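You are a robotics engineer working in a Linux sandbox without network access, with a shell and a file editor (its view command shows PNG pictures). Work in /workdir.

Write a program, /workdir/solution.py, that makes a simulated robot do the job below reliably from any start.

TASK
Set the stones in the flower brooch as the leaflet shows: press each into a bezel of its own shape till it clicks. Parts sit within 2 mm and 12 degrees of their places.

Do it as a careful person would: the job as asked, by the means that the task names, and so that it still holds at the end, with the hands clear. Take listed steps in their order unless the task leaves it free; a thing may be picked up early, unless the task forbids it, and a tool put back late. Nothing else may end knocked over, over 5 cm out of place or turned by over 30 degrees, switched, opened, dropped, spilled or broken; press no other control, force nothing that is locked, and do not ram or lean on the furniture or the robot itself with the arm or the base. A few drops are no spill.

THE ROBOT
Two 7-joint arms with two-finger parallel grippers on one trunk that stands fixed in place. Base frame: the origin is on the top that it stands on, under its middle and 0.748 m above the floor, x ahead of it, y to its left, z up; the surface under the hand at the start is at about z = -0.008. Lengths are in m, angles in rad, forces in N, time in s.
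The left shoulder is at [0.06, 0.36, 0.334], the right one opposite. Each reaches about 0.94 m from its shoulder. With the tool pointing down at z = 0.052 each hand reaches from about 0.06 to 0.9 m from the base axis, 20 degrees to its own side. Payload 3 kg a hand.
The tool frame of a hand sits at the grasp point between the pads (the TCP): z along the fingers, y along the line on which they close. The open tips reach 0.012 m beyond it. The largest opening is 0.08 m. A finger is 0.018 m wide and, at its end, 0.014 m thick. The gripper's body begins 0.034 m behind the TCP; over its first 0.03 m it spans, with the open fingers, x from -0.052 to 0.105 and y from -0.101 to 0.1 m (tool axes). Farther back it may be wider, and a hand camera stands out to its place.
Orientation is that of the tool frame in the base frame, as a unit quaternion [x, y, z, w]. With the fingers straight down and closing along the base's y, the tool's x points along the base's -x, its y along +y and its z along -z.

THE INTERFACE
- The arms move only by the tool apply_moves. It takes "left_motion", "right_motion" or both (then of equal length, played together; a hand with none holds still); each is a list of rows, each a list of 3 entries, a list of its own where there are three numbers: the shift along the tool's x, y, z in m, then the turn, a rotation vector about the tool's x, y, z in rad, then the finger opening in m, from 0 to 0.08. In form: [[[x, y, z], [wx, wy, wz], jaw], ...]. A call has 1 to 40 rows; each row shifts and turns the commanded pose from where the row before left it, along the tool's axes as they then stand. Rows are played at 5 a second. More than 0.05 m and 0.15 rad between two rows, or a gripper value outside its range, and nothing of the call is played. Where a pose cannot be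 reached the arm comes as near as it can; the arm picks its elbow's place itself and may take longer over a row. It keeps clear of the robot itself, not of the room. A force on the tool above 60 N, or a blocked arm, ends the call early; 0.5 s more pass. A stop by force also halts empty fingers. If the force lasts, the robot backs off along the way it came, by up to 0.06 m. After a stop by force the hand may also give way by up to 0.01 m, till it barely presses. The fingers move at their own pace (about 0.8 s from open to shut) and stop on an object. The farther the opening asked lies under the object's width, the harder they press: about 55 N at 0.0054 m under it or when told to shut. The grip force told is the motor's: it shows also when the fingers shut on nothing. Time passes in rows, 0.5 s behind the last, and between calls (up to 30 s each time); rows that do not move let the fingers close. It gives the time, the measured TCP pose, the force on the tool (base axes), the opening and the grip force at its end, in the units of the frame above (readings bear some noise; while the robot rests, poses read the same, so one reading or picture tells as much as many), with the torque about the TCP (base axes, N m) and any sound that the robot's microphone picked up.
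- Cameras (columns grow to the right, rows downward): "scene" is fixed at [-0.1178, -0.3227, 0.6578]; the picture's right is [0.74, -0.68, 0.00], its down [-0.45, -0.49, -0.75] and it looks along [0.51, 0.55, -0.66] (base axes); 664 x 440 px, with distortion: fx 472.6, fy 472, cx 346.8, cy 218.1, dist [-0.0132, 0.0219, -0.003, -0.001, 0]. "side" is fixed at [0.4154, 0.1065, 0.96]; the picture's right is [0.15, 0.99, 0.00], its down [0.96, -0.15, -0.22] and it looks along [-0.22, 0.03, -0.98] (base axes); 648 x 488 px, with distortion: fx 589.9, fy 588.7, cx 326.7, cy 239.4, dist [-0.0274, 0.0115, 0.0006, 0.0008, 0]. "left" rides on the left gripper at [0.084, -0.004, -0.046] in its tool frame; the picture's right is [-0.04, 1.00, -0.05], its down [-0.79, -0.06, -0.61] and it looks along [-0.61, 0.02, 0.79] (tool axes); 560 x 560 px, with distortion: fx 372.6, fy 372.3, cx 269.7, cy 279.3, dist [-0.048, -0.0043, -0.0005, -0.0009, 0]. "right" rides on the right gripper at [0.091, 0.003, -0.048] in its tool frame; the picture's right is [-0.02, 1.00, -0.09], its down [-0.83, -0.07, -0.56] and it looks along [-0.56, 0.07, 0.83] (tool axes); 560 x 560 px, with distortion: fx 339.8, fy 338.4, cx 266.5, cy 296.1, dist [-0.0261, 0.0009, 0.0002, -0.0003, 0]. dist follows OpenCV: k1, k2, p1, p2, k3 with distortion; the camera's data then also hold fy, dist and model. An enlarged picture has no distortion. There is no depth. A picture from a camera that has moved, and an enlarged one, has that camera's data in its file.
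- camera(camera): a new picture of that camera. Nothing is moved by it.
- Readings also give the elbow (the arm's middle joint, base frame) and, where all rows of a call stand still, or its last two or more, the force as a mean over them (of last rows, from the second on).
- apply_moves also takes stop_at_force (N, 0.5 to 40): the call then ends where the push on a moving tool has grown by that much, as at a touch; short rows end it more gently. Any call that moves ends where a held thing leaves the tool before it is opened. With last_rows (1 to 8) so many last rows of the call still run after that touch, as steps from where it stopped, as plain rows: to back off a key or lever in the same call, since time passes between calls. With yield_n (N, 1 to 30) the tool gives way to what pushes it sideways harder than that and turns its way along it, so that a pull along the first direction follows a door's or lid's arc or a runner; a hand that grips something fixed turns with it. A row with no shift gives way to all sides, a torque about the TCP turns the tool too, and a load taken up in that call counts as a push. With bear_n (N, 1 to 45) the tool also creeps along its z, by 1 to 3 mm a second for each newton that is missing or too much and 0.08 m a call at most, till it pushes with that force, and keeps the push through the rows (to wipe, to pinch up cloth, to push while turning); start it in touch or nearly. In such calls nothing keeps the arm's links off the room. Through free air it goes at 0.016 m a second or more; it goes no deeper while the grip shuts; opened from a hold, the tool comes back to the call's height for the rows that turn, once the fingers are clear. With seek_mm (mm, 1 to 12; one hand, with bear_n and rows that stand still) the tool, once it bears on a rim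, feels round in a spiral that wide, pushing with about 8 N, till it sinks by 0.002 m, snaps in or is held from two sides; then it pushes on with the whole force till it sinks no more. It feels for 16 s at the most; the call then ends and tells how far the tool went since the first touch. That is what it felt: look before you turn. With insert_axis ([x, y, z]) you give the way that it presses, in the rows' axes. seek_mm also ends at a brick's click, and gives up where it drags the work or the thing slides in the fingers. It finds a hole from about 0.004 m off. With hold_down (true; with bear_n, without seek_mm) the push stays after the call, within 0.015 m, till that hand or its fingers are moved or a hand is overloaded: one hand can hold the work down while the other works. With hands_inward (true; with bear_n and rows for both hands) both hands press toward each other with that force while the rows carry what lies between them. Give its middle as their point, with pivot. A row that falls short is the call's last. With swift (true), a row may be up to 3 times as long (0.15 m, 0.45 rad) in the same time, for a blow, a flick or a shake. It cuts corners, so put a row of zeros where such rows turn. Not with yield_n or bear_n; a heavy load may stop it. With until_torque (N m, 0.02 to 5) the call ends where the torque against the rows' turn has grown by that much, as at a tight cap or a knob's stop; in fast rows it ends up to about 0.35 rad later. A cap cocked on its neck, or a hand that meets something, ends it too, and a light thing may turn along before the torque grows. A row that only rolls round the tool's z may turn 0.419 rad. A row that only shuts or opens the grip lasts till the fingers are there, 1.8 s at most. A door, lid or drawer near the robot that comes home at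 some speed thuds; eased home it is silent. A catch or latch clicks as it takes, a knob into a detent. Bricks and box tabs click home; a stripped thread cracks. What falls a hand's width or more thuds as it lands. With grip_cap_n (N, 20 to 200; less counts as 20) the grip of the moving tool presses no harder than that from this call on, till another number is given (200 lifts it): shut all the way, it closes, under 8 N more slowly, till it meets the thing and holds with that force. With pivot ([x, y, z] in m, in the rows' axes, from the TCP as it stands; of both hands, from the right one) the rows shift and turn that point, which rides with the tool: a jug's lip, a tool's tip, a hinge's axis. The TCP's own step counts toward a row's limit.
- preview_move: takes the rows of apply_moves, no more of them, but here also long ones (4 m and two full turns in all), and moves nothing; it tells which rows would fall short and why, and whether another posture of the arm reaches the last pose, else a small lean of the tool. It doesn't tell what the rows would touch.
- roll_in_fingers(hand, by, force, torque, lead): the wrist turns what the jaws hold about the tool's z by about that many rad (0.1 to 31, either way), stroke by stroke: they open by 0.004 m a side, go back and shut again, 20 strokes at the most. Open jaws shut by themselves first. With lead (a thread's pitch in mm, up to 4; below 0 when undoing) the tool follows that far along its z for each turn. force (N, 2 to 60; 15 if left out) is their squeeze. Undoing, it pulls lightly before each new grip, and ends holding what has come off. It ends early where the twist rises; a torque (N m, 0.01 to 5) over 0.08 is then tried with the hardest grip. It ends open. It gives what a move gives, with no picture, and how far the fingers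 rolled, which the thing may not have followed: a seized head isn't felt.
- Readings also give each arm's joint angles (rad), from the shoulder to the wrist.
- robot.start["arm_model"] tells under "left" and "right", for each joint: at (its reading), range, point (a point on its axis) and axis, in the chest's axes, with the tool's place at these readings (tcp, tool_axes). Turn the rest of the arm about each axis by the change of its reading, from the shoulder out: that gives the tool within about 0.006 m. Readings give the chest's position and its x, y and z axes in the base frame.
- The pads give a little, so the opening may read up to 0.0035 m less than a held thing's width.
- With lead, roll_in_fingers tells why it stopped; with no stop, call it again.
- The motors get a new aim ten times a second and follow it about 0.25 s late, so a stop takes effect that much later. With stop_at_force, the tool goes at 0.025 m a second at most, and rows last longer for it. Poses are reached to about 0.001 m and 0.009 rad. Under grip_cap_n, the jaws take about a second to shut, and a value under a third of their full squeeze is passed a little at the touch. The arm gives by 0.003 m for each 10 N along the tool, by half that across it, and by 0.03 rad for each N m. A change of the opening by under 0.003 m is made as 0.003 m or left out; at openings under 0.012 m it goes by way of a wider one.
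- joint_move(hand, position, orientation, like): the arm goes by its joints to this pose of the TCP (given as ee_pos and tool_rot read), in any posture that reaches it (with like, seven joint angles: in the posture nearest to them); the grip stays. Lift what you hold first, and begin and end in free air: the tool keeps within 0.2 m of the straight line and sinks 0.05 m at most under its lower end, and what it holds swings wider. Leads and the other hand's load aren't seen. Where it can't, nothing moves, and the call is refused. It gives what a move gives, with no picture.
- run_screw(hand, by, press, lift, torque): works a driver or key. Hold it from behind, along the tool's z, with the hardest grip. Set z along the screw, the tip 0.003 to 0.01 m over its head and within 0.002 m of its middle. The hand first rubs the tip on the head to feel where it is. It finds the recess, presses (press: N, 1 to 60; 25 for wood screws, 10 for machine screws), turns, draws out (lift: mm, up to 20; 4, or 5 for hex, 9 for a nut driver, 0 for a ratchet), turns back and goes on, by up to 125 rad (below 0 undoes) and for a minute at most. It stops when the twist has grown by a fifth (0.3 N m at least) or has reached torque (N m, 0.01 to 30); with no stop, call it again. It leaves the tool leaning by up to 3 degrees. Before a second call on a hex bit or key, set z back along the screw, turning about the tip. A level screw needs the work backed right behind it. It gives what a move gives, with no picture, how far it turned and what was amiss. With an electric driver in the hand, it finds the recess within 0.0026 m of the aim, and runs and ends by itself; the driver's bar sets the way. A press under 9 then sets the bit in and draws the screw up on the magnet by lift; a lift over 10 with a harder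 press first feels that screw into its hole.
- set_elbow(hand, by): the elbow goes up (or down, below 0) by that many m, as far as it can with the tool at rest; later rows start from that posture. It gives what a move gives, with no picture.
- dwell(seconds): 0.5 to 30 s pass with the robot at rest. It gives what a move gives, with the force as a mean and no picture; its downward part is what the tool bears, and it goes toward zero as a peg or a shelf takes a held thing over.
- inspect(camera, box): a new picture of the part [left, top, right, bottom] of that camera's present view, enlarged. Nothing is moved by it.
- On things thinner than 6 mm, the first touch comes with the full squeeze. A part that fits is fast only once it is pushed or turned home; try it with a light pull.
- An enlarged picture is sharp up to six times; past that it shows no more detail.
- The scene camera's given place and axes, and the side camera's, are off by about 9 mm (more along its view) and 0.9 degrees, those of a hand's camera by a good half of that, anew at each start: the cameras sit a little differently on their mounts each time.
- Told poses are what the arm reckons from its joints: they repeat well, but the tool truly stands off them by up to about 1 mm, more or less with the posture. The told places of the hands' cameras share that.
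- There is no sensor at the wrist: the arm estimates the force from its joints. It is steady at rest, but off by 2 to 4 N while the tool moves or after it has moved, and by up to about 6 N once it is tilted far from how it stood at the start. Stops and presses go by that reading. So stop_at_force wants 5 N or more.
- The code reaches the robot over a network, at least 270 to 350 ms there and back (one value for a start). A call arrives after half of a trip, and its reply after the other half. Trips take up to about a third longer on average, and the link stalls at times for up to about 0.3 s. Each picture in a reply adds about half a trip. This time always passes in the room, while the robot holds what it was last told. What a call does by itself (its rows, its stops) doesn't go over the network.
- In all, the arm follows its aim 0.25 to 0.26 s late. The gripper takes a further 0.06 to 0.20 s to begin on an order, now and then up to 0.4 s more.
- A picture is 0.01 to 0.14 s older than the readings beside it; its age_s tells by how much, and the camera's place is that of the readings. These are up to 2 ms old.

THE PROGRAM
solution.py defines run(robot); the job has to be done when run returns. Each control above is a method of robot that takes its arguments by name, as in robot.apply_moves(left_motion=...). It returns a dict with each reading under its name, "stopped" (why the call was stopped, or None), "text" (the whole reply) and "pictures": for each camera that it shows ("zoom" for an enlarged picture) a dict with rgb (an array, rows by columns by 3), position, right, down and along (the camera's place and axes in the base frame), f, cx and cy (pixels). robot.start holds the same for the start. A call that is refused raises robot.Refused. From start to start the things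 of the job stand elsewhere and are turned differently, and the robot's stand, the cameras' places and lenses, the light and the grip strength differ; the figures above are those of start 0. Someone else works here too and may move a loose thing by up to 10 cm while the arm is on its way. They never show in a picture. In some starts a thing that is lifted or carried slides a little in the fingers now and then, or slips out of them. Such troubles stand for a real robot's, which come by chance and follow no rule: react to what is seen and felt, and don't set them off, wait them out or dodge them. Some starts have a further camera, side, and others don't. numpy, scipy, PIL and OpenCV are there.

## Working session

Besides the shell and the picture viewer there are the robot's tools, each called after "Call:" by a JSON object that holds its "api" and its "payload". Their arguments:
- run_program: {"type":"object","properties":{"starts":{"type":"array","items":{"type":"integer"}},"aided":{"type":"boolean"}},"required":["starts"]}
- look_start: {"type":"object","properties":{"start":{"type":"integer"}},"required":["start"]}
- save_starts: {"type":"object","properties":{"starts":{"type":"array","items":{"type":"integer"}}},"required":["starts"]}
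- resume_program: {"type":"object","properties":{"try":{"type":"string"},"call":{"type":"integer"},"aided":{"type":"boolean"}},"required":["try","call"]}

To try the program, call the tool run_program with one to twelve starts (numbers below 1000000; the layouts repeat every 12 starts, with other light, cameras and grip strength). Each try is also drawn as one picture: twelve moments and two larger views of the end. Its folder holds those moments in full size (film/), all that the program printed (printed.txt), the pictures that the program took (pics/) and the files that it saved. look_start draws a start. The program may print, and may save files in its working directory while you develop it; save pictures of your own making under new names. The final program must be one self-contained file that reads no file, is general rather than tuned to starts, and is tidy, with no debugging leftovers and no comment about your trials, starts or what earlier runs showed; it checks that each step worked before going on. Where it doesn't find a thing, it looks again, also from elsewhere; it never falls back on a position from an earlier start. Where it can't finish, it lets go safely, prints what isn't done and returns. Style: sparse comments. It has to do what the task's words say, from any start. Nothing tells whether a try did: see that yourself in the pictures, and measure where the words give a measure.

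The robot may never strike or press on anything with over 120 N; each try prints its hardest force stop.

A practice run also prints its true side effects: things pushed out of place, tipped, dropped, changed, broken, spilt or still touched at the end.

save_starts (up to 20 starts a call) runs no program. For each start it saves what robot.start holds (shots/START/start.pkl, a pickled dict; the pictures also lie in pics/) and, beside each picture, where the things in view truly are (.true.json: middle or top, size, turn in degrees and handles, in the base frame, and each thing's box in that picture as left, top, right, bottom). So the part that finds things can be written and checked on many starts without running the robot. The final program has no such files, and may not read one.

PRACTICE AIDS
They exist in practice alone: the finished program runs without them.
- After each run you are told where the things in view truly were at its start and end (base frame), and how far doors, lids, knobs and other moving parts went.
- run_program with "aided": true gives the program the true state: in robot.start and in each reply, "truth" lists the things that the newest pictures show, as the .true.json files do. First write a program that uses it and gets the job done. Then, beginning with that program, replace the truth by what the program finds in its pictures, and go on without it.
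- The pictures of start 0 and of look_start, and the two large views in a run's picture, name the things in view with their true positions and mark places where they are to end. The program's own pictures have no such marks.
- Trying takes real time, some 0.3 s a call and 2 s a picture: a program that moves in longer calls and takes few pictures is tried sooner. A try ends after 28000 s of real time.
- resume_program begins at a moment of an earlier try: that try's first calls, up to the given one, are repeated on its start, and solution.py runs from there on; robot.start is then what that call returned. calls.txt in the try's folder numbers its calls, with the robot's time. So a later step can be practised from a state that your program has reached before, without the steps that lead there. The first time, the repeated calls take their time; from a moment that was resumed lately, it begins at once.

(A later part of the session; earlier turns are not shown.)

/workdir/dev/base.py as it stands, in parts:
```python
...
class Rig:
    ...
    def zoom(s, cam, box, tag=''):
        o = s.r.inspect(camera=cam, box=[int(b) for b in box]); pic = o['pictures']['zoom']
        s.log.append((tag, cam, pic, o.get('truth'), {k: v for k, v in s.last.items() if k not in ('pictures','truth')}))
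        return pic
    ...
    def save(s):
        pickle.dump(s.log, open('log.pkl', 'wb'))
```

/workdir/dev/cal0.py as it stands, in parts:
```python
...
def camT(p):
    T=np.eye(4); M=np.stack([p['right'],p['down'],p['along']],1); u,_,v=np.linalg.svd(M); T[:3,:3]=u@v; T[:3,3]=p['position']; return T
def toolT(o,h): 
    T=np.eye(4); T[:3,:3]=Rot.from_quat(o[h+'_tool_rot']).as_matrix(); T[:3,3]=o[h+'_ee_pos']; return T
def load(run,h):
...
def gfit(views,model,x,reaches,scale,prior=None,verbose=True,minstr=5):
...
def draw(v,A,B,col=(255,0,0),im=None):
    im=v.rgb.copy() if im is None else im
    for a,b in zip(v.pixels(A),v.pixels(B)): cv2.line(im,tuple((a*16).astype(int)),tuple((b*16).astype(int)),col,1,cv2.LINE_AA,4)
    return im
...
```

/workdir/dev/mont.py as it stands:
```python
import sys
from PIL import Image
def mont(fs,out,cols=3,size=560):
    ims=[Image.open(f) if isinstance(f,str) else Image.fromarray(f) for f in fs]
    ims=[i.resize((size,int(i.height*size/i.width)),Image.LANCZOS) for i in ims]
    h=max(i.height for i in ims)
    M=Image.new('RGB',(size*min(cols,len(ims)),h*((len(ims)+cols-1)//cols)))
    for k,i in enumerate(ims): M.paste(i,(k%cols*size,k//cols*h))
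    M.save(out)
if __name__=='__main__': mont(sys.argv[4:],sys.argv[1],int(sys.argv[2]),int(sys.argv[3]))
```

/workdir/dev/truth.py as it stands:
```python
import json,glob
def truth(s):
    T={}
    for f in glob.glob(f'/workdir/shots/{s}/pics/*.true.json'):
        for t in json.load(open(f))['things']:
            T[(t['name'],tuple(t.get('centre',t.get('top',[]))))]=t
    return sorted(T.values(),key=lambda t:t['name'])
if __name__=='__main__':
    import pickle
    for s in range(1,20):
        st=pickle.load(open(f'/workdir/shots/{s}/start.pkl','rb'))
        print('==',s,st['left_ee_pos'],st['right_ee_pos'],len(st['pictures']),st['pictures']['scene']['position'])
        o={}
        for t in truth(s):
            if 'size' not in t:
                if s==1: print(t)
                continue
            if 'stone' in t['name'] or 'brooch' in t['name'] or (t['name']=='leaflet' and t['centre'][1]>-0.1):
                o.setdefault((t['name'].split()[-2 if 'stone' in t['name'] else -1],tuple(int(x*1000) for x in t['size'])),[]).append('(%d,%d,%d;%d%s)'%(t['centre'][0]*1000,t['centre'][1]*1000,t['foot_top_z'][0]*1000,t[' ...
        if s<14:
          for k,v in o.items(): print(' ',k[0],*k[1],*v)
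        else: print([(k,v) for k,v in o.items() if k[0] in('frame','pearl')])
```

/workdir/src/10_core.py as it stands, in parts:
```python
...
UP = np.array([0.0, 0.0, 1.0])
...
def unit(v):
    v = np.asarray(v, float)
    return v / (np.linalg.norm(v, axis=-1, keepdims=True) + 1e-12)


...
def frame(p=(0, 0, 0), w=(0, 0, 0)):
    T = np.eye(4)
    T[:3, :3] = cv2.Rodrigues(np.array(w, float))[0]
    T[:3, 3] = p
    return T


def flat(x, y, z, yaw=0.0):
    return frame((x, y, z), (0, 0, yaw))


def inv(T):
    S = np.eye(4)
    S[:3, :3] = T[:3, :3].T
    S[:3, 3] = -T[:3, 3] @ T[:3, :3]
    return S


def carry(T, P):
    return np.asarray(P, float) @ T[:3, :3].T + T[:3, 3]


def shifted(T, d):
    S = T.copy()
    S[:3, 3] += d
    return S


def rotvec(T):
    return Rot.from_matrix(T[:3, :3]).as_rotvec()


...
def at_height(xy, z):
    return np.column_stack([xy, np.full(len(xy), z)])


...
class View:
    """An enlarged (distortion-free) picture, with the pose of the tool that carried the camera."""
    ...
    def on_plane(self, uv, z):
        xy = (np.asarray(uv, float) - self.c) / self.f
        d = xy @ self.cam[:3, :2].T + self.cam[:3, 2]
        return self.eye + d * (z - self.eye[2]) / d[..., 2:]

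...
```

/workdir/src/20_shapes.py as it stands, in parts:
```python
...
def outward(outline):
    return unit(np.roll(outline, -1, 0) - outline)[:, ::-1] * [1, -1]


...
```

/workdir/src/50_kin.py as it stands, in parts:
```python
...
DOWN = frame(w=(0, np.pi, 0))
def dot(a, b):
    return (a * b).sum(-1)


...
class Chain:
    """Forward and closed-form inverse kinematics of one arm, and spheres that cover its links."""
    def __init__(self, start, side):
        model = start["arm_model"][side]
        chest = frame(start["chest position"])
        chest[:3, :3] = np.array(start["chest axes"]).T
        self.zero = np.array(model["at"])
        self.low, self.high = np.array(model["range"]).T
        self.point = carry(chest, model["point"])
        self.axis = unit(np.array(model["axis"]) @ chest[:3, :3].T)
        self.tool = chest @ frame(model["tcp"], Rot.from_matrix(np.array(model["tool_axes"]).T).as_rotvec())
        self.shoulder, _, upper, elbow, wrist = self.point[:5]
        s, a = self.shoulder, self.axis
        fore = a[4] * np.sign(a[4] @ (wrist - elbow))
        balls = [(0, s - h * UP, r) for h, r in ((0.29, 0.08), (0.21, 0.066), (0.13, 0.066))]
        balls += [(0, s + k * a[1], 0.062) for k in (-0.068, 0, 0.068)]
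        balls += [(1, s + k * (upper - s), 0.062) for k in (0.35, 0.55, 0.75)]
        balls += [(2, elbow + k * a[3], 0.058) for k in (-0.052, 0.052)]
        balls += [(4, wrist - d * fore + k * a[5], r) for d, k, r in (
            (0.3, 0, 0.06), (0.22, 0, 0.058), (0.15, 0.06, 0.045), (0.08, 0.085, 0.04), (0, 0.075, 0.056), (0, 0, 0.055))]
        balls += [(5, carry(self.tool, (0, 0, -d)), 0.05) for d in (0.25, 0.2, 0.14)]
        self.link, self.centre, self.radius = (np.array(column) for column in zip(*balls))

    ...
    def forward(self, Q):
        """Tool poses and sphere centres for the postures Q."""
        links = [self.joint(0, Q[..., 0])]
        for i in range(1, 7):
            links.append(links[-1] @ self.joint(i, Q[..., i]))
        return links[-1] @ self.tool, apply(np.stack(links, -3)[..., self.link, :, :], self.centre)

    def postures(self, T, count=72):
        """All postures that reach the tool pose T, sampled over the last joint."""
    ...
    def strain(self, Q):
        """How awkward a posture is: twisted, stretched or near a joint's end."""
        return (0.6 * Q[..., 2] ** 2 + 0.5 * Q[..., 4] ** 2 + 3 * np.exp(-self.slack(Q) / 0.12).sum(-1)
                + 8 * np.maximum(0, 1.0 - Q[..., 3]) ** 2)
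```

```bash
cd /workdir; cat > dev/arm1.py <<'E'
import pickle
LOG=[]; TRUTH={}
def camera_pose(pic):
    return frame(pic["position"], Rot.from_matrix(np.column_stack([pic["right"], pic["down"], pic["along"]])).as_rotvec())
class Arm:
    def __init__(s,robot,h):
        s.r=robot; s.h=h; s.o=robot.start; s.cmd=s.pose; s.jaw=0.08; s.chain=Chain(robot.start,h)
        s.mount=inv(s.pose)@camera_pose(robot.start['pictures'][h])
    @property
    def pose(s): return frame(s.o[s.h+'_ee_pos'],Rot.from_quat(s.o[s.h+'_tool_rot']).as_rotvec())
    @property
    def q(s): return np.array(s.o[s.h+'_joint angles'])
    def ex(s,o): return {k:v for k,v in o.items() if not k.startswith(('left_','right_','chest','head')) and 'allow a turn' not in k and k not in('t','text','truth','pictures') and v}
    def go(s,T,jaw=None,step=0.04,hold=0,say='',**kw):
        if jaw is not None: s.jaw=jaw
        d=T[:3,3]-s.cmd[:3,3]; w=rotvec(inv(s.cmd)@T); n=int(max(1,np.ceil(np.linalg.norm(d)/step),np.ceil(np.linalg.norm(w)/.14)))
        rows=[[((s.cmd@frame(w=w*i/n))[:3,:3].T@d/n).tolist(),(w/n).tolist(),s.jaw] for i in range(n)]+[[[0,0,0],[0,0,0],s.jaw]]*hold
        s.o=o=s.r.apply_moves(**{s.h+'_motion':rows},**kw); ex=s.ex(o)
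        s.cmd=s.pose if o['stopped'] or any('reach' in k for k in ex) or 'bear_n' in kw else T
        if say or ex: print(say,'at',np.round(s.pose[:3,3]*1e3,1),'err',np.round((s.pose-T)[:3,3]*1e3,1),'F',o[s.h+'_ft_force'],'w',o[s.h+'_width'],o[s.h+'_gripper_force'],ex)
        return o
    def jm(s,T):
        Q=s.chain.postures(T)
        if not len(Q): print('no posture'); return s.go(T)
        q=Q[s.chain.strain(Q).argmin()]; t0=s.o['t']; q0=s.q
        try: s.o=s.r.joint_move(hand=s.h,position=T[:3,3].tolist(),orientation=Rot.from_matrix(T[:3,:3]).as_quat().tolist(),like=q.tolist())
        except s.r.Refused as e: print('REFUSED',e); return s.go(T)
        s.cmd=T; print('jm',abs(q0-q).max().round(2),abs(s.q-q).max().round(2),np.round((s.pose-T)[:3,3]*1e3,1),np.round(rotvec(inv(T)@s.pose)*1e3),round(s.o['t']-t0,1),s.ex(s.o))
    def eye(s,eye,target,yaw):
        T=flat(0,0,0,yaw)@DOWN; T=frame(w=Rot.align_vectors([unit(np.subtract(target,eye))],[(T@s.mount)[:3,2]])[0].as_rotvec())@T
        return shifted(T,eye-(T@s.mount)[:3,3])
    def look(s,P=None,tag='',rad=0):
        p=s.r.start['pictures'][s.h]; box=[0,0,560,560]
        if P is not None:
            Q=carry(inv(s.pose@s.mount),np.atleast_2d(P)); uv=Q[:,:2]/Q[:,2:]*p['f']+[p['cx'],p['cy']]
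            r=np.clip(np.ptp(uv,axis=0).max()/2+rad*p['f']/Q[:,2].mean(),47,280); c=np.clip((uv.max(0)+uv.min(0))/2,r,560-r); box=np.r_[c-r,c+r].round().astype(int).tolist()
        o=s.r.inspect(camera=s.h,box=box); pic=o['pictures']['zoom']
        for t in o.get('truth',[]):
            if 'yaw' in t: TRUTH[t['name'],round(t['centre'][0],2),round(t['centre'][1],2)]=t
        LOG.append((tag,s.h,pic,None,{k:v for k,v in s.o.items() if k not in('pictures','truth','arm_model')}))
E
cat > dev/e5.py <<'E'
def run(robot):
    L=Arm(robot,'left'); R=Arm(robot,'right')
    for t in robot.start['truth']:
        if 'yaw' in t: TRUTH[t['name'],round(t['centre'][0],2),round(t['centre'][1],2)]=t
    for a,p in((L,(.34,.6,.4)),(R,(.38,-.33,.4))):
        a.go(flat(*a.cmd[:2,3],.38)@DOWN); a.go(flat(*p)@DOWN)
        for sg in(-1,1): a.look(carry(a.pose,[0,sg*.046,.002]),'fing',.024)
    R.jm(R.eye([.28,.08,.56],[.28,.08,0],-np.pi/2)); R.look(tag='over')
    b=[t for t in TRUTH.values() if 'black' in t['name']][0]; c=np.array(b['centre'])*[1,1,0]
    R.jm(R.eye(c+[0,-.1,.52],c+[0,-.1,0],-np.pi/2))
    for i in(-1,0,1):
        for j in(-1,0,1): R.look(c+[i*.18,j*.21,0],'tile',.12)
    for t in list(TRUTH.values()):
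        if 'stone' in t['name'] or 'brooch pearl' in t['name']: R.look(t['centre'],'stone')
    B=c+[-.02,0,.02]
    for a,yaws,p in((R,(-1.2,0.3,1.3),(.38,-.33,.4)),(L,(1.2,-.3,-1.3),(.34,.6,.4))):
        for y,hh,back in zip(yaws,(.36,.2,.17),(0,.03,.1)):
            a.jm(a.eye(B+[-back*np.cos(y),-back*np.sin(y),hh],B,y)); a.look(B,'block',.11)
        for sg in(-1,1): a.look(carry(a.pose,[0,sg*.046,.002]),'fing',.024)
        a.go(shifted(a.cmd,UP*.08)); a.jm(flat(*p)@DOWN)
    pickle.dump(LOG,open('log.pkl','wb')); pickle.dump(list(TRUTH.values()),open('truth.pkl','wb'))
E
cat src/10_core.py src/20_shapes.py src/50_kin.py dev/arm1.py dev/e5.py > solution.py
```

```text
(no output)
```

Call:
{"api": "run_program", "payload": {"starts": [25,29], "aided": true}}

```text
start 25: the program crashed; ended at 16 s after 10 calls; force stops 0; side effects: none; picture: runs/007_start25/film.png
truly, at the start (base frame, m): blue petal stone middle [0.351, 0.158, 0.015], turned -39.0 degrees; blue petal stone middle [0.139, 0.19, 0.004], turned 51.0 degrees; blue petal stone middle [0.316, -0.072, 0.015], turned -95.0 degrees; blue petal stone middle [0.123, -0.084, 0.004], turned -60.0 degrees; blue petal stone middle [0.146, 0.108, 0.004], turned -90.0 degrees; green leaf stone middle [0.095, 0.069, 0.004], turned -114.0 degrees; green leaf stone middle [0.386, -0.054, 0.004], turned -92.0 degrees; pink bud stone middle [0.365, 0.014, 0.015], turned -142.0 degrees; pink bud stone middle [0.333, 0.261, 0.015], turned -16.0 degrees; brooch pearl middle [0.266, 0.324, 0.005], turned 145.0 degrees; leaflet middle [0.523, 0.131, 0.127], turned -96.0 degrees; purple cloth middle [0.51, 0.686, 0.022], its own corners [[0.502, 0.698, -0.001], [0.463, 0.595, 0.011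], [0.465, 0.647, 0.055], [0.594, 0.792, -0.001]], 26% lying open; pink tiara crystal middle [0.322, -0.168, 0.015], turned -56.0 degrees; green tiara crystal middle [0.318, -0.216, 0.015], turned -76.0 degrees
truly, at the end (base frame, m): blue petal stone middle [0.351, 0.158, 0.015], turned -39.0 degrees; blue petal stone middle [0.139, 0.19, 0.004], turned 51.0 degrees; blue petal stone middle [0.316, -0.072, 0.015], turned -95.0 degrees; blue petal stone middle [0.123, -0.084, 0.004], turned -60.0 degrees; blue petal stone middle [0.146, 0.108, 0.004], turned -90.0 degrees; green leaf stone middle [0.095, 0.069, 0.004], turned -114.0 degrees; green leaf stone middle [0.386, -0.054, 0.004], turned -92.0 degrees; pink bud stone middle [0.365, 0.014, 0.015], turned -142.0 degrees; pink bud stone middle [0.333, 0.261, 0.015], turned -16.0 degrees; brooch pearl middle [0.266, 0.324, 0.005], turned 145.0 degrees; purple cloth middle [0.51, 0.686, 0.022], its own corners [[0.502, 0.698, -0.001], [0.463, 0.595, 0.011], [0.465, 0.647, 0.055], [0.594, 0.792, -0.001]], 26% lying open; brooch frame middle [0.265, 0.09, 0.023], turned -96.0 degrees
jm 3.52 0.01 [ 0.1 -0.3 -0.2] [-4.  0.  2.] 6.7 {}
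Traceback (most recent call last):
  File "solution.py", line 329, in run
    b=[t for t in TRUTH.values() if 'black' in t['name']][0]; c=np.array(b['centre'])*[1,1,0]
      ~~~~~~~~~~~~~~~~~~~~~~~~~~~~~~~~~~~~~~~~~~~~~~~~~~~^^^
IndexError: list index out of range

start 29: the program crashed; ended at 12 s after 10 calls; force stops 0; side effects: none; picture: runs/007_start29/film.png
truly, at the start (base frame, m): blue petal stone middle [0.49, 0.156, 0.005], turned -98.0 degrees; blue petal stone middle [0.279, 0.549, 0.005], turned -173.0 degrees; blue petal stone middle [0.446, 0.057, 0.005], turned -116.0 degrees; blue petal stone middle [0.23, 0.426, 0.005], turned 123.0 degrees; blue petal stone middle [0.319, 0.087, 0.005], turned 140.0 degrees; green leaf stone middle [0.165, 0.237, 0.005], turned 45.0 degrees; green leaf stone middle [0.483, 0.429, 0.017], turned -163.0 degrees; pink bud stone middle [0.22, 0.283, 0.005], turned 169.0 degrees; pink bud stone middle [0.256, 0.385, 0.005], turned 168.0 degrees; brooch pearl middle [0.385, 0.378, 0.018], turned -59.0 degrees; leaflet middle [0.675, 0.282, 0.135], turned -107.0 degrees; leaflet middle [0.596, -0.207, 0.135], turned -103.0 degrees; pink tiara crystal middle [0.376, 0.025, 0.017], turned -63.0 degrees; green tiara crystal middle [0.365, -0.024, 0.017], turned -83.0 degrees; round tiara pearl middle [0.32, -0.014, 0.018], turned -103.0 degrees; brooch frame middle [0.347, 0.292, 0.025], turned -103.0 degrees
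truly, at the end (base frame, m): blue petal stone middle [0.49, 0.156, 0.005], turned -98.0 degrees; blue petal stone middle [0.279, 0.549, 0.005], turned -173.0 degrees; blue petal stone middle [0.446, 0.057, 0.005], turned -116.0 degrees; blue petal stone middle [0.23, 0.426, 0.005], turned 123.0 degrees; blue petal stone middle [0.319, 0.087, 0.005], turned 140.0 degrees; green leaf stone middle [0.165, 0.237, 0.005], turned 45.0 degrees; green leaf stone middle [0.483, 0.429, 0.017], turned -163.0 degrees; pink bud stone middle [0.22, 0.283, 0.005], turned 169.0 degrees; pink bud stone middle [0.256, 0.385, 0.005], turned 168.0 degrees; brooch pearl middle [0.385, 0.378, 0.018], turned -59.0 degrees; large blue tiara crystal middle [0.317, -0.261, 0.018], turned -43.0 degrees; leaflet middle [0.596, -0.207, 0.135], turned -103.0 degrees; round tiara pearl middle [0.264, -0.251, 0.018], turned -103.0 degrees; round tiara pearl middle [0.225, -0.241, 0.018], turned -103.0 degrees; green tiara crystal middle [0.178, -0.228, 0.017], turned -23.0 degrees
jm 3.54 3.44 [  94.9 -350.8  -68.4] [  507.  -370. -1617.] 3.4 {'stopped': 'stopped (right hand): the arm was blocked; the commanded pose is now the measured one', 'hardest press of base, trunk or arm so far': '39 N', 'stops so far': 1, 'stopped (right hand)': 'the arm was blocked; the commanded pose is now the measured one'}
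Traceback (most recent call last):
  File "solution.py", line 329, in run
    b=[t for t in TRUTH.values() if 'black' in t['name']][0]; c=np.array(b['centre'])*[1,1,0]
      ~~~~~~~~~~~~~~~~~~~~~~~~~~~~~~~~~~~~~~~~~~~~~~~~~~~^^^
IndexError: list index out of range
```

```bash
cd /workdir; cat runs/007_start29/printed.txt | head -3; python3 -c "
from PIL import Image
i=Image.open('runs/007_start29/film.png'); i.crop((0,400,1280,1000)).save('tmp/a.png')"
```

```text
jm 3.54 3.44 [  94.9 -350.8  -68.4] [  507.  -370. -1617.] 3.4 {'stopped': 'stopped (right hand): the arm was blocked; the commanded pose is now the measured one', 'hardest press of base, trunk or arm so far': '39 N', 'stops so far': 1, 'stopped (right hand)': 'the arm was blocked; the commanded pose is now the measured one'}
Traceback (most recent call last):
```

View /workdir/tmp/a.png

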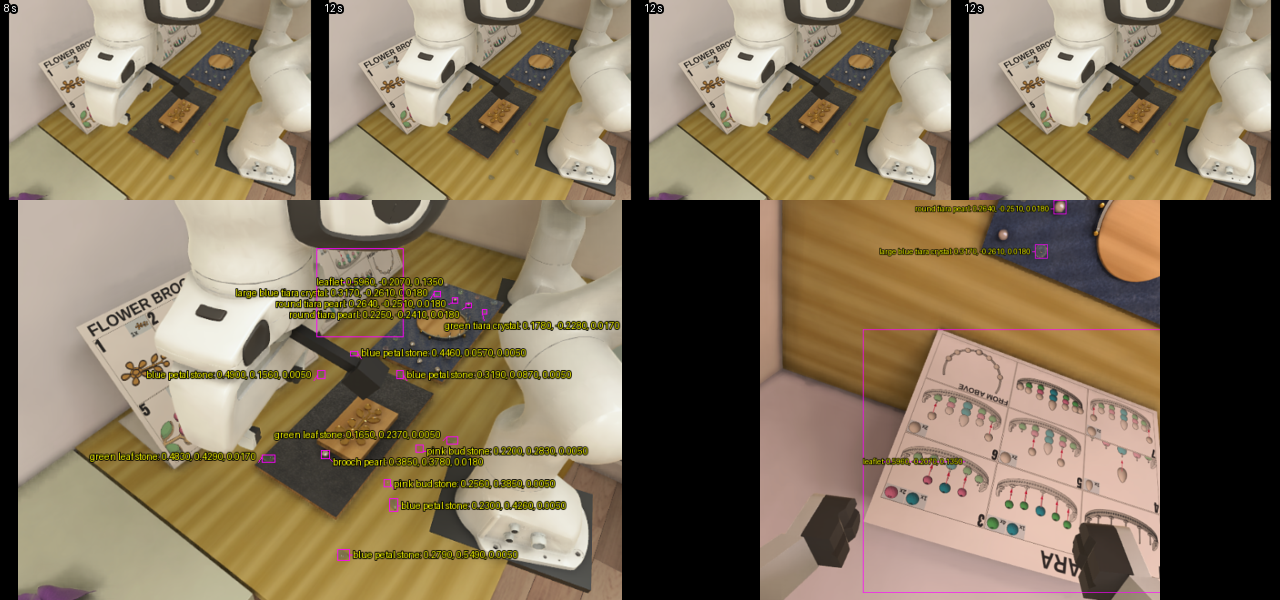

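```bash
cd /workdir; cat > dev/k2.py <<'E'
exec(open('/workdir/dev/cal0.py').read().split("if __name__")[0]); exec(open('src/50_kin.py').read())
import json,glob
from truth import truth
def pv(f):
    p=json.load(open(f[:-3]+'json')); p['rgb']=cv2.imread(f)[...,::-1]; return View(p,camT(p),np.eye(4))
f=sorted(glob.glob('runs/007_start29/pics/*zoom.png'))[-1]; v=pv(f)
print(v.on_plane(np.array([(21,0),(22,168),(130,232),(178,130),(400,215)])*1.4,0))
st=pickle.load(open('shots/1/start.pkl','rb')); p=st['pictures']['scene']; v=View(p,camT(p),np.eye(4))
print(v.on_plane([(632,436),(655,340),(430,175),(283,130),(232,200)],0))
st=pickle.load(open('shots/0/start.pkl','rb')); p=st['pictures']['left']; v=View(p,camT(p),np.eye(4))
print(v.on_plane([(226,277),(372,258),(212,33),(247,241)],-.008),v.on_plane([(230,465)],.263))
C=Chain(st,'right'); h='right'; M=inv(toolT(st,h))@camT(st['pictures'][h])
T=flat(0,0,0,-np.pi/2)@DOWN; T=frame(w=Rot.align_vectors([-UP],[(T@M)[:3,2]])[0].as_rotvec())@T; T=shifted(T,[.28,.08,.56]-(T@M)[:3,3])
Q=C.postures(T); k=np.argsort(C.strain(Q)); print(Q[k[:3]])
Q=C.postures(flat(.38,-.33,.4)@DOWN);k=np.argsort(C.strain(Q)); print(Q[k[:1]])
E
python3 dev/k2.py
```

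```text
[[ 0.302 -0.647 -0.   ]
 [ 0.593 -0.714  0.   ]
 [ 0.717 -0.49   0.   ]
 [ 0.457 -0.401  0.   ]
 [ 0.552  0.043  0.   ]]
[[-0.131 -0.817 -0.   ]
 [ 0.136 -0.91   0.   ]
 [ 0.518 -0.197  0.   ]
 [ 0.567  0.391  0.   ]
 [ 0.227  0.464  0.   ]]
[[ 0.717  0.333 -0.008]
 [ 0.702  0.505 -0.008]
 [ 0.475  0.348 -0.008]
 [ 0.669  0.361 -0.008]] [[0.621 0.357 0.263]]
[[ 1.913 -0.9   -0.757  2.474 -0.409  0.855 -3.314]
 [ 1.994 -0.962 -0.806  2.465 -0.515  0.892 -3.236]
 [ 2.076 -1.033 -0.847  2.454 -0.623  0.942 -3.159]]
[[ 0.122 -0.764 -0.022  2.577 -0.016  1.328  0.109]]
```

```bash
cd /workdir; python3 - <<'E'
s=open('src/50_kin.py').read()
s=s.replace("""        self.link, self.centre""","""        balls += [(6, carry(self.tool, p), 0.038) for p in (
            (0, -0.07, -0.068), (0, 0, -0.068), (0, 0.07, -0.068), (0.08, 0, -0.06))]
        self.link, self.centre""")
open('src/50_kin.py','w').write(s)
E
cat > src/55_room.py <<'E'


# ---------------------------------------------------------------- obstacles

def prism(T, outline, bottom, top):
    """Bounding planes (normal, offset) of an upright convex prism."""
    n = at_height(outward(outline), 0) @ T[:3, :3].T
    return np.vstack([np.column_stack([n, dot(n, carry(T, at_height(outline, 0)))]), [0, 0, 1, top], [0, 0, -1, -bottom]])


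def gap_to(planes, P):
    return (P @ planes[:, :3].T - planes[:, 3]).max(-1)


def box_skin(low, high, step):
    axes = [np.linspace(a, b, int(np.ceil((b - a) / step)) + 1) for a, b in zip(low, high)]
    P = np.stack(np.meshgrid(*axes), -1).reshape(-1, 3)
    return P[(np.isclose(P, low) | np.isclose(P, high)).any(1)]


TIP = 0.012
HAND_SKIN = np.vstack([box_skin((-0.04, -0.102, -0.105), (0.04, 0.102, -0.034), 0.03),
                       box_skin((0.04, -0.028, -0.09), (0.115, 0.028, -0.03), 0.03)])
FINGER_SKIN = box_skin((-0.009, 0, -0.012), (0.009, 0.014, TIP), 0.003)
FINGER_SKIN[:, 1] *= 1 + (TIP - FINGER_SKIN[:, 2]) * 0.2 / 0.014


def finger_skin(jaw):
    P = FINGER_SKIN + (0, jaw / 2, 0)
    return np.vstack([P, P * (1, -1, 1)])


# The trunk and the feet of the arms, as spheres (x, y, z, radius).
TRUNK = np.array([(0.02 - 0.16 * z, 0, z, 0.025) for z in np.arange(0.14, 0.9, 0.03)]
                 + [(0, 0, 0.02, 0.06), (0, 0, 0.07, 0.055), (0.03, 0, 0.125, 0.035), (-0.07, 0, 0.125, 0.04)]
                 + [(-0.02, y, 0.04, 0.095) for y in (-0.36, 0.36)])
# A wall may stand just beyond the right shoulder.
SIDE_WALL = [np.array([[0, 1, 0, -0.51]]), np.array([[0.25, 0.97, 0, -0.48]])]
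E
cat > dev/arm2.py <<'E'
WALLS=SIDE_WALL+[np.array([[0,0,1,.03]]),np.array([[-1,0,0,-.66]]),np.array([[-.88,0,.47,-.88*.41],[0,0,1,.28]])]
def clear(s,Q):
    C=s.chain; T,P=C.forward(Q); mv=C.link>0; r=C.radius
    g=np.min([(gap_to(w,P[:,mv])-r[mv]).min(1) for w in WALLS],0)
    O=np.vstack([TRUNK,np.c_[s.other.chain.forward(s.other.q)[1],r]])
    g=np.minimum(g,(np.linalg.norm(P[:,mv,None]-O[:,:3],axis=-1)-r[mv,None]-O[:,3]).min((1,2)))
    return g
def jm(s,T):
    Q=s.chain.postures(T); Q=Q[clear(s,Q)>.015]
    for q in Q[np.argsort(s.chain.strain(Q)+.1*((Q-s.q)[:,:6]**2).sum(1))]:
        if clear(s,np.linspace(s.q,q,30)).min()>.01: break
    else: print('no posture',len(Q)); return False
    t0=s.o['t']; q0=s.q
    try: s.o=s.r.joint_move(hand=s.h,position=T[:3,3].tolist(),orientation=Rot.from_matrix(T[:3,:3]).as_quat().tolist(),like=q.tolist())
    except s.r.Refused as e: print('REFUSED',e); return False
    s.cmd=T
    if abs(s.q-q).max()>.05 or s.ex(s.o): print('jm',q.round(2),s.q,s.ex(s.o))
    return True
Arm.jm=jm
E
cat > dev/e5.py <<'E'
def run(robot):
    L=Arm(robot,'left'); R=Arm(robot,'right'); L.other=R; R.other=L
    for t in robot.start['truth']:
        if 'yaw' in t: TRUTH[t['name'],round(t['centre'][0],2),round(t['centre'][1],2)]=t
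    PK={L:(.38,.62,.42),R:(.48,-.2,.42)}
    for a,p in PK.items():
        a.go(flat(*a.cmd[:2,3],.38)@DOWN); a.go(flat(*p)@DOWN)
        for sg in(-1,1): a.look(carry(a.pose,[0,sg*.046,.002]),'fing',.024)
    R.jm(R.eye([.3,.14,.55],[.37,.14,0],0)); R.look(tag='over'); R.look([.3,.17,0],'over2',.25)
    b=[t for t in TRUTH.values() if 'black' in t['name'] or 'frame' in t['name']]
    c=(np.array(b[0]['centre']) if b else np.array([.3,.13,0]))*[1,1,0]
    R.jm(R.eye(c+[0,-.08,.5],c+[.07,-.05,0],0))
    for i in(-1,0,1):
        for j in(-1,0,1): R.look(c+[i*.18-.03,j*.21,0],'tile',.12)
    for t in list(TRUTH.values()):
        if 'stone' in t['name'] or 'brooch pearl' in t['name']: R.look(t['centre'],'stone')
    b=[t for t in TRUTH.values() if 'frame' in t['name']]
    B=np.array(b[0]['centre']) if b else c+[0,0,.02]
    for a,yaws in((R,(-.6,0.5,1.7)),(L,(.6,-.5,-1.7))):
        for y,hh,back in zip(yaws,(.36,.2,.17),(0,.03,.1)):
            if a.jm(a.eye(B+[-back*np.cos(y),-back*np.sin(y),hh],B,y)): a.look(B,'block',.11)
        for sg in(-1,1): a.look(carry(a.pose,[0,sg*.046,.002]),'fing',.024)
        a.go(shifted(a.cmd,UP*.08)); 
        if not a.jm(flat(*PK[a])@DOWN): a.go(shifted(a.cmd,UP*.16)); a.jm(flat(*PK[a])@DOWN)
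    pickle.dump(LOG,open('log.pkl','wb')); pickle.dump(list(TRUTH.values()),open('truth.pkl','wb'))
E
cat src/10_core.py src/20_shapes.py src/50_kin.py src/55_room.py dev/arm1.py dev/arm2.py dev/e5.py > solution.py
```

```text
(no output)
```

Call:
{"api": "run_program", "payload": {"starts": [25,29,35,27], "aided": true}}

```text
start 25: the program ran to its end; ended at 55 s after 51 calls; force stops 0; side effects: none; picture: runs/008_start25/film.png
truly, at the start (base frame, m): blue petal stone middle [0.351, 0.158, 0.015], turned -39.0 degrees; blue petal stone middle [0.139, 0.19, 0.004], turned 51.0 degrees; blue petal stone middle [0.316, -0.072, 0.015], turned -95.0 degrees; blue petal stone middle [0.123, -0.084, 0.004], turned -60.0 degrees; blue petal stone middle [0.146, 0.108, 0.004], turned -90.0 degrees; green leaf stone middle [0.095, 0.069, 0.004], turned -114.0 degrees; green leaf stone middle [0.386, -0.054, 0.004], turned -92.0 degrees; pink bud stone middle [0.365, 0.014, 0.015], turned -142.0 degrees; pink bud stone middle [0.333, 0.261, 0.015], turned -16.0 degrees; brooch pearl middle [0.266, 0.324, 0.005], turned 145.0 degrees; leaflet middle [0.523, 0.131, 0.127], turned -96.0 degrees; purple cloth middle [0.51, 0.686, 0.022], its own corners [[0.502, 0.698, -0.001], [0.463, 0.595, 0.011], [0.465, 0.647, 0.055], [0.594, 0.792, -0.001]], 26% lying open; pink tiara crystal middle [0.322, -0.168, 0.015], turned -56.0 degrees; green tiara crystal middle [0.318, -0.216, 0.015], turned -76.0 degrees
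truly, at the end (base frame, m): blue petal stone middle [0.351, 0.158, 0.015], turned -39.0 degrees; blue petal stone middle [0.139, 0.19, 0.004], turned 51.0 degrees; blue petal stone middle [0.316, -0.072, 0.015], turned -95.0 degrees; blue petal stone middle [0.123, -0.084, 0.004], turned -60.0 degrees; blue petal stone middle [0.146, 0.108, 0.004], turned -90.0 degrees; green leaf stone middle [0.095, 0.069, 0.004], turned -114.0 degrees; green leaf stone middle [0.386, -0.054, 0.004], turned -92.0 degrees; pink bud stone middle [0.365, 0.014, 0.015], turned -142.0 degrees; pink bud stone middle [0.333, 0.261, 0.015], turned -16.0 degrees; brooch pearl middle [0.266, 0.324, 0.005], turned 145.0 degrees; leaflet middle [0.56, -0.42, 0.127], turned -92.0 degrees; purple cloth middle [0.51, 0.686, 0.022], its own corners [[0.502, 0.698, -0.001], [0.463, 0.595, 0.011], [0.465, 0.647, 0.055], [0.594, 0.792, -0.001]], 26% lying open; pink tiara crystal middle [0.322, -0.168, 0.015], turned -56.0 degrees; green tiara crystal middle [0.318, -0.216, 0.015], turned -76.0 degrees
jm [ 1.01  0.25 -0.14  1.4   0.44  1.79  0.89] [ 0.949  0.253 -0.077  1.4    0.431  1.789  0.897] {}
jm [-0.45  0.05  1.27  1.83  0.36  1.59  0.73] [-0.387  0.024  1.194  1.838  0.38   1.59   0.717] {}
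jm [ 0.85 -0.09  0.01  2.33  0.73  1.08  1.04] [ 0.791 -0.086  0.07   2.325  0.738  1.08   1.042] {}
jm [ 1.95  0.02 -1.12  2.55  0.11  0.98  0.27] [ 1.77   0.023 -0.932  2.545  0.103  0.984  0.272] {}

start 29: the program ran to its end; ended at 51 s after 49 calls; force stops 0; side effects: none; picture: runs/008_start29/film.png
truly, at the start (base frame, m): blue petal stone middle [0.49, 0.156, 0.005], turned -98.0 degrees; blue petal stone middle [0.279, 0.549, 0.005], turned -173.0 degrees; blue petal stone middle [0.446, 0.057, 0.005], turned -116.0 degrees; blue petal stone middle [0.23, 0.426, 0.005], turned 123.0 degrees; blue petal stone middle [0.319, 0.087, 0.005], turned 140.0 degrees; green leaf stone middle [0.165, 0.237, 0.005], turned 45.0 degrees; green leaf stone middle [0.483, 0.429, 0.017], turned -163.0 degrees; pink bud stone middle [0.22, 0.283, 0.005], turned 169.0 degrees; pink bud stone middle [0.256, 0.385, 0.005], turned 168.0 degrees; brooch pearl middle [0.385, 0.378, 0.018], turned -59.0 degrees; leaflet middle [0.675, 0.282, 0.135], turned -107.0 degrees; leaflet middle [0.596, -0.207, 0.135], turned -103.0 degrees; pink tiara crystal middle [0.376, 0.025, 0.017], turned -63.0 degrees; green tiara crystal middle [0.365, -0.024, 0.017], turned -83.0 degrees; round tiara pearl middle [0.32, -0.014, 0.018], turned -103.0 degrees; brooch frame middle [0.347, 0.292, 0.025], turned -103.0 degrees
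truly, at the end (base frame, m): blue petal stone middle [0.49, 0.156, 0.005], turned -98.0 degrees; blue petal stone middle [0.279, 0.549, 0.005], turned -173.0 degrees; blue petal stone middle [0.446, 0.057, 0.005], turned -116.0 degrees; blue petal stone middle [0.23, 0.426, 0.005], turned 123.0 degrees; blue petal stone middle [0.319, 0.087, 0.005], turned 140.0 degrees; green leaf stone middle [0.165, 0.237, 0.005], turned 45.0 degrees; green leaf stone middle [0.483, 0.429, 0.017], turned -163.0 degrees; pink bud stone middle [0.22, 0.283, 0.005], turned 169.0 degrees; pink bud stone middle [0.256, 0.385, 0.005], turned 168.0 degrees; brooch pearl middle [0.385, 0.378, 0.018], turned -59.0 degrees; leaflet middle [0.596, -0.207, 0.135], turned -103.0 degrees; large blue tiara crystal middle [0.317, -0.261, 0.018], turned -43.0 degrees
jm [ 0.95  0.23 -0.07  1.42  0.39  1.72  0.89] [ 0.899  0.237 -0.007  1.412  0.377  1.716  0.897] {}
no posture 0
jm [ 0.56 -0.08 -0.27  2.66 -0.11  1.01 -0.12] [ 0.499 -0.079 -0.206  2.663 -0.108  1.009 -0.126] {}

start 35: the program ran to its end; ended at 56 s after 51 calls; force stops 0; side effects: none; picture: runs/008_start35/film.png
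truly, at the start (base frame, m): blue petal stone middle [0.303, -0.044, 0.015], turned -75.0 degrees; blue petal stone middle [0.07, 0.053, 0.002], turned -15.0 degrees; blue petal stone middle [0.367, -0.06, 0.015], turned 85.0 degrees; blue petal stone middle [0.284, 0.241, 0.015], turned 29.0 degrees; blue petal stone middle [0.1, 0.193, 0.002], turned -56.0 degrees; green leaf stone middle [0.229, -0.11, 0.015], turned 178.0 degrees; green leaf stone middle [0.338, 0.11, 0.015], turned 50.0 degrees; pink bud stone middle [0.345, 0.083, 0.015], turned 87.0 degrees; pink bud stone middle [0.218, 0.222, 0.015], turned -105.0 degrees; brooch pearl middle [0.305, 0.32, 0.004], turned -160.0 degrees; leaflet middle [0.682, -0.258, 0.129], turned -77.0 degrees; leaflet middle [0.525, 0.229, 0.129], turned -87.0 degrees; purple cloth middle [0.292, 0.721, 0.019], its own corners [[0.28, 0.73, -0.003], [0.276, 0.62, 0.008], [0.261, 0.67, 0.052], [0.337, 0.849, -0.003]], 26% lying open; pink tiara crystal middle [0.405, -0.166, 0.012], turned -32.0 degrees; green tiara crystal middle [0.42, -0.211, 0.012], turned -52.0 degrees; round tiara pearl middle [0.378, -0.226, 0.013], turned -72.0 degrees
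truly, at the end (base frame, m): blue petal stone middle [0.303, -0.044, 0.015], turned -75.0 degrees; blue petal stone middle [0.07, 0.053, 0.002], turned -15.0 degrees; blue petal stone middle [0.367, -0.06, 0.015], turned 85.0 degrees; blue petal stone middle [0.284, 0.241, 0.015], turned 29.0 degrees; blue petal stone middle [0.1, 0.193, 0.002], turned -56.0 degrees; green leaf stone middle [0.229, -0.11, 0.015], turned 178.0 degrees; green leaf stone middle [0.338, 0.11, 0.015], turned 50.0 degrees; pink bud stone middle [0.345, 0.083, 0.015], turned 87.0 degrees; pink bud stone middle [0.218, 0.222, 0.015], turned -105.0 degrees; brooch pearl middle [0.305, 0.32, 0.004], turned -160.0 degrees; leaflet middle [0.682, -0.258, 0.129], turned -77.0 degrees; green tiara crystal middle [0.42, -0.211, 0.012], turned -52.0 degrees; pink tiara crystal middle [0.405, -0.166, 0.012], turned -32.0 degrees; round tiara pearl middle [0.378, -0.226, 0.013], turned -72.0 degrees; purple cloth middle [0.292, 0.721, 0.019], its own corners [[0.28, 0.73, -0.003], [0.276, 0.62, 0.008], [0.261, 0.67, 0.052], [0.337, 0.849, -0.003]], 26% lying open; round tiara pearl middle [0.323, -0.196, 0.013], turned -72.0 degrees
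jm [ 2.05  0.07 -1.3   1.83  0.44  1.64  0.65] [ 1.932  0.038 -1.166  1.831  0.424  1.625  0.672] {}
jm [ 1.52 -0.2  -0.62  2.42  0.64  1.    1.12] [ 1.461 -0.192 -0.569  2.423  0.649  1.009  1.112] {}
jm [0.09 0.06 0.8  2.54 0.18 1.03 0.27] [0.23  0.054 0.66  2.536 0.194 1.03  0.25 ] {}

start 27: the program ran to its end; ended at 59 s after 51 calls; force stops 0; side effects: none; picture: runs/008_start27/film.png
truly, at the start (base frame, m): blue petal stone middle [0.208, -0.054, 0.015], turned -48.0 degrees; blue petal stone middle [0.206, 0.219, 0.002], turned -53.0 degrees; blue petal stone middle [0.423, 0.212, 0.015], turned -19.0 degrees; blue petal stone middle [0.295, -0.075, 0.015], turned -161.0 degrees; blue petal stone middle [0.115, 0.099, 0.002], turned 146.0 degrees; green leaf stone middle [0.342, -0.092, 0.015], turned 109.0 degrees; green leaf stone middle [0.086, 0.146, 0.002], turned 140.0 degrees; pink bud stone middle [0.397, 0.229, 0.015], turned 141.0 degrees; pink bud stone middle [0.437, 0.057, 0.002], turned -27.0 degrees; brooch pearl middle [0.2, 0.139, 0.004], turned -48.0 degrees; leaflet middle [0.572, 0.078, 0.132], turned -93.0 degrees; purple cloth middle [0.519, 0.686, 0.02], its own corners [[0.511, 0.697, -0.003], [0.474, 0.594, 0.009], [0.474, 0.646, 0.053], [0.6, 0.794, -0.003]], 26% lying open; leaflet middle [0.603, -0.365, 0.132], turned -94.0 degrees; pink tiara crystal middle [0.387, -0.185, 0.013], turned -54.0 degrees
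truly, at the end (base frame, m): blue petal stone middle [0.208, -0.054, 0.015], turned -48.0 degrees; blue petal stone middle [0.206, 0.219, 0.002], turned -53.0 degrees; blue petal stone middle [0.423, 0.212, 0.015], turned -19.0 degrees; blue petal stone middle [0.295, -0.075, 0.015], turned -161.0 degrees; blue petal stone middle [0.115, 0.099, 0.002], turned 146.0 degrees; green leaf stone middle [0.342, -0.092, 0.015], turned 109.0 degrees; green leaf stone middle [0.086, 0.146, 0.002], turned 140.0 degrees; pink bud stone middle [0.397, 0.229, 0.015], turned 141.0 degrees; pink bud stone middle [0.437, 0.057, 0.002], turned -27.0 degrees; brooch pearl middle [0.2, 0.139, 0.004], turned -48.0 degrees; leaflet middle [0.603, -0.365, 0.132], turned -94.0 degrees; pink tiara crystal middle [0.387, -0.185, 0.013], turned -54.0 degrees; green tiara crystal middle [0.384, -0.232, 0.013], turned -74.0 degrees; purple cloth middle [0.519, 0.686, 0.02], its own corners [[0.511, 0.697, -0.003], [0.474, 0.594, 0.009], [0.474, 0.646, 0.053], [0.6, 0.794, -0.003]], 26% lying open; round tiara pearl middle [0.34, -0.23, 0.014], turned -94.0 degrees; round tiara pearl middle [0.301, -0.183, 0.014], turned -94.0 degrees
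jm [ 1.72  0.04 -0.92  1.8   0.33  1.62  0.73] [ 1.627  0.035 -0.831  1.796  0.321  1.625  0.735] {}
jm [ 1.4  -0.06 -0.59  2.26  0.56  1.15  1.12] [ 1.333 -0.059 -0.525  2.257  0.564  1.155  1.122] {}
jm [0.43 0.09 0.37 2.46 0.16 1.03 0.19] [0.517 0.091 0.284 2.456 0.169 1.038 0.178] {}
```

```bash
cd /workdir; sed -i "s/if abs(s.q-q).max()>.05 or/if abs(s.q-q).max()>.5 or/" dev/arm2.py; cat src/10_core.py src/20_shapes.py src/50_kin.py src/55_room.py dev/arm1.py dev/arm2.py dev/e5.py > solution.py
```

```text
(no output)
```

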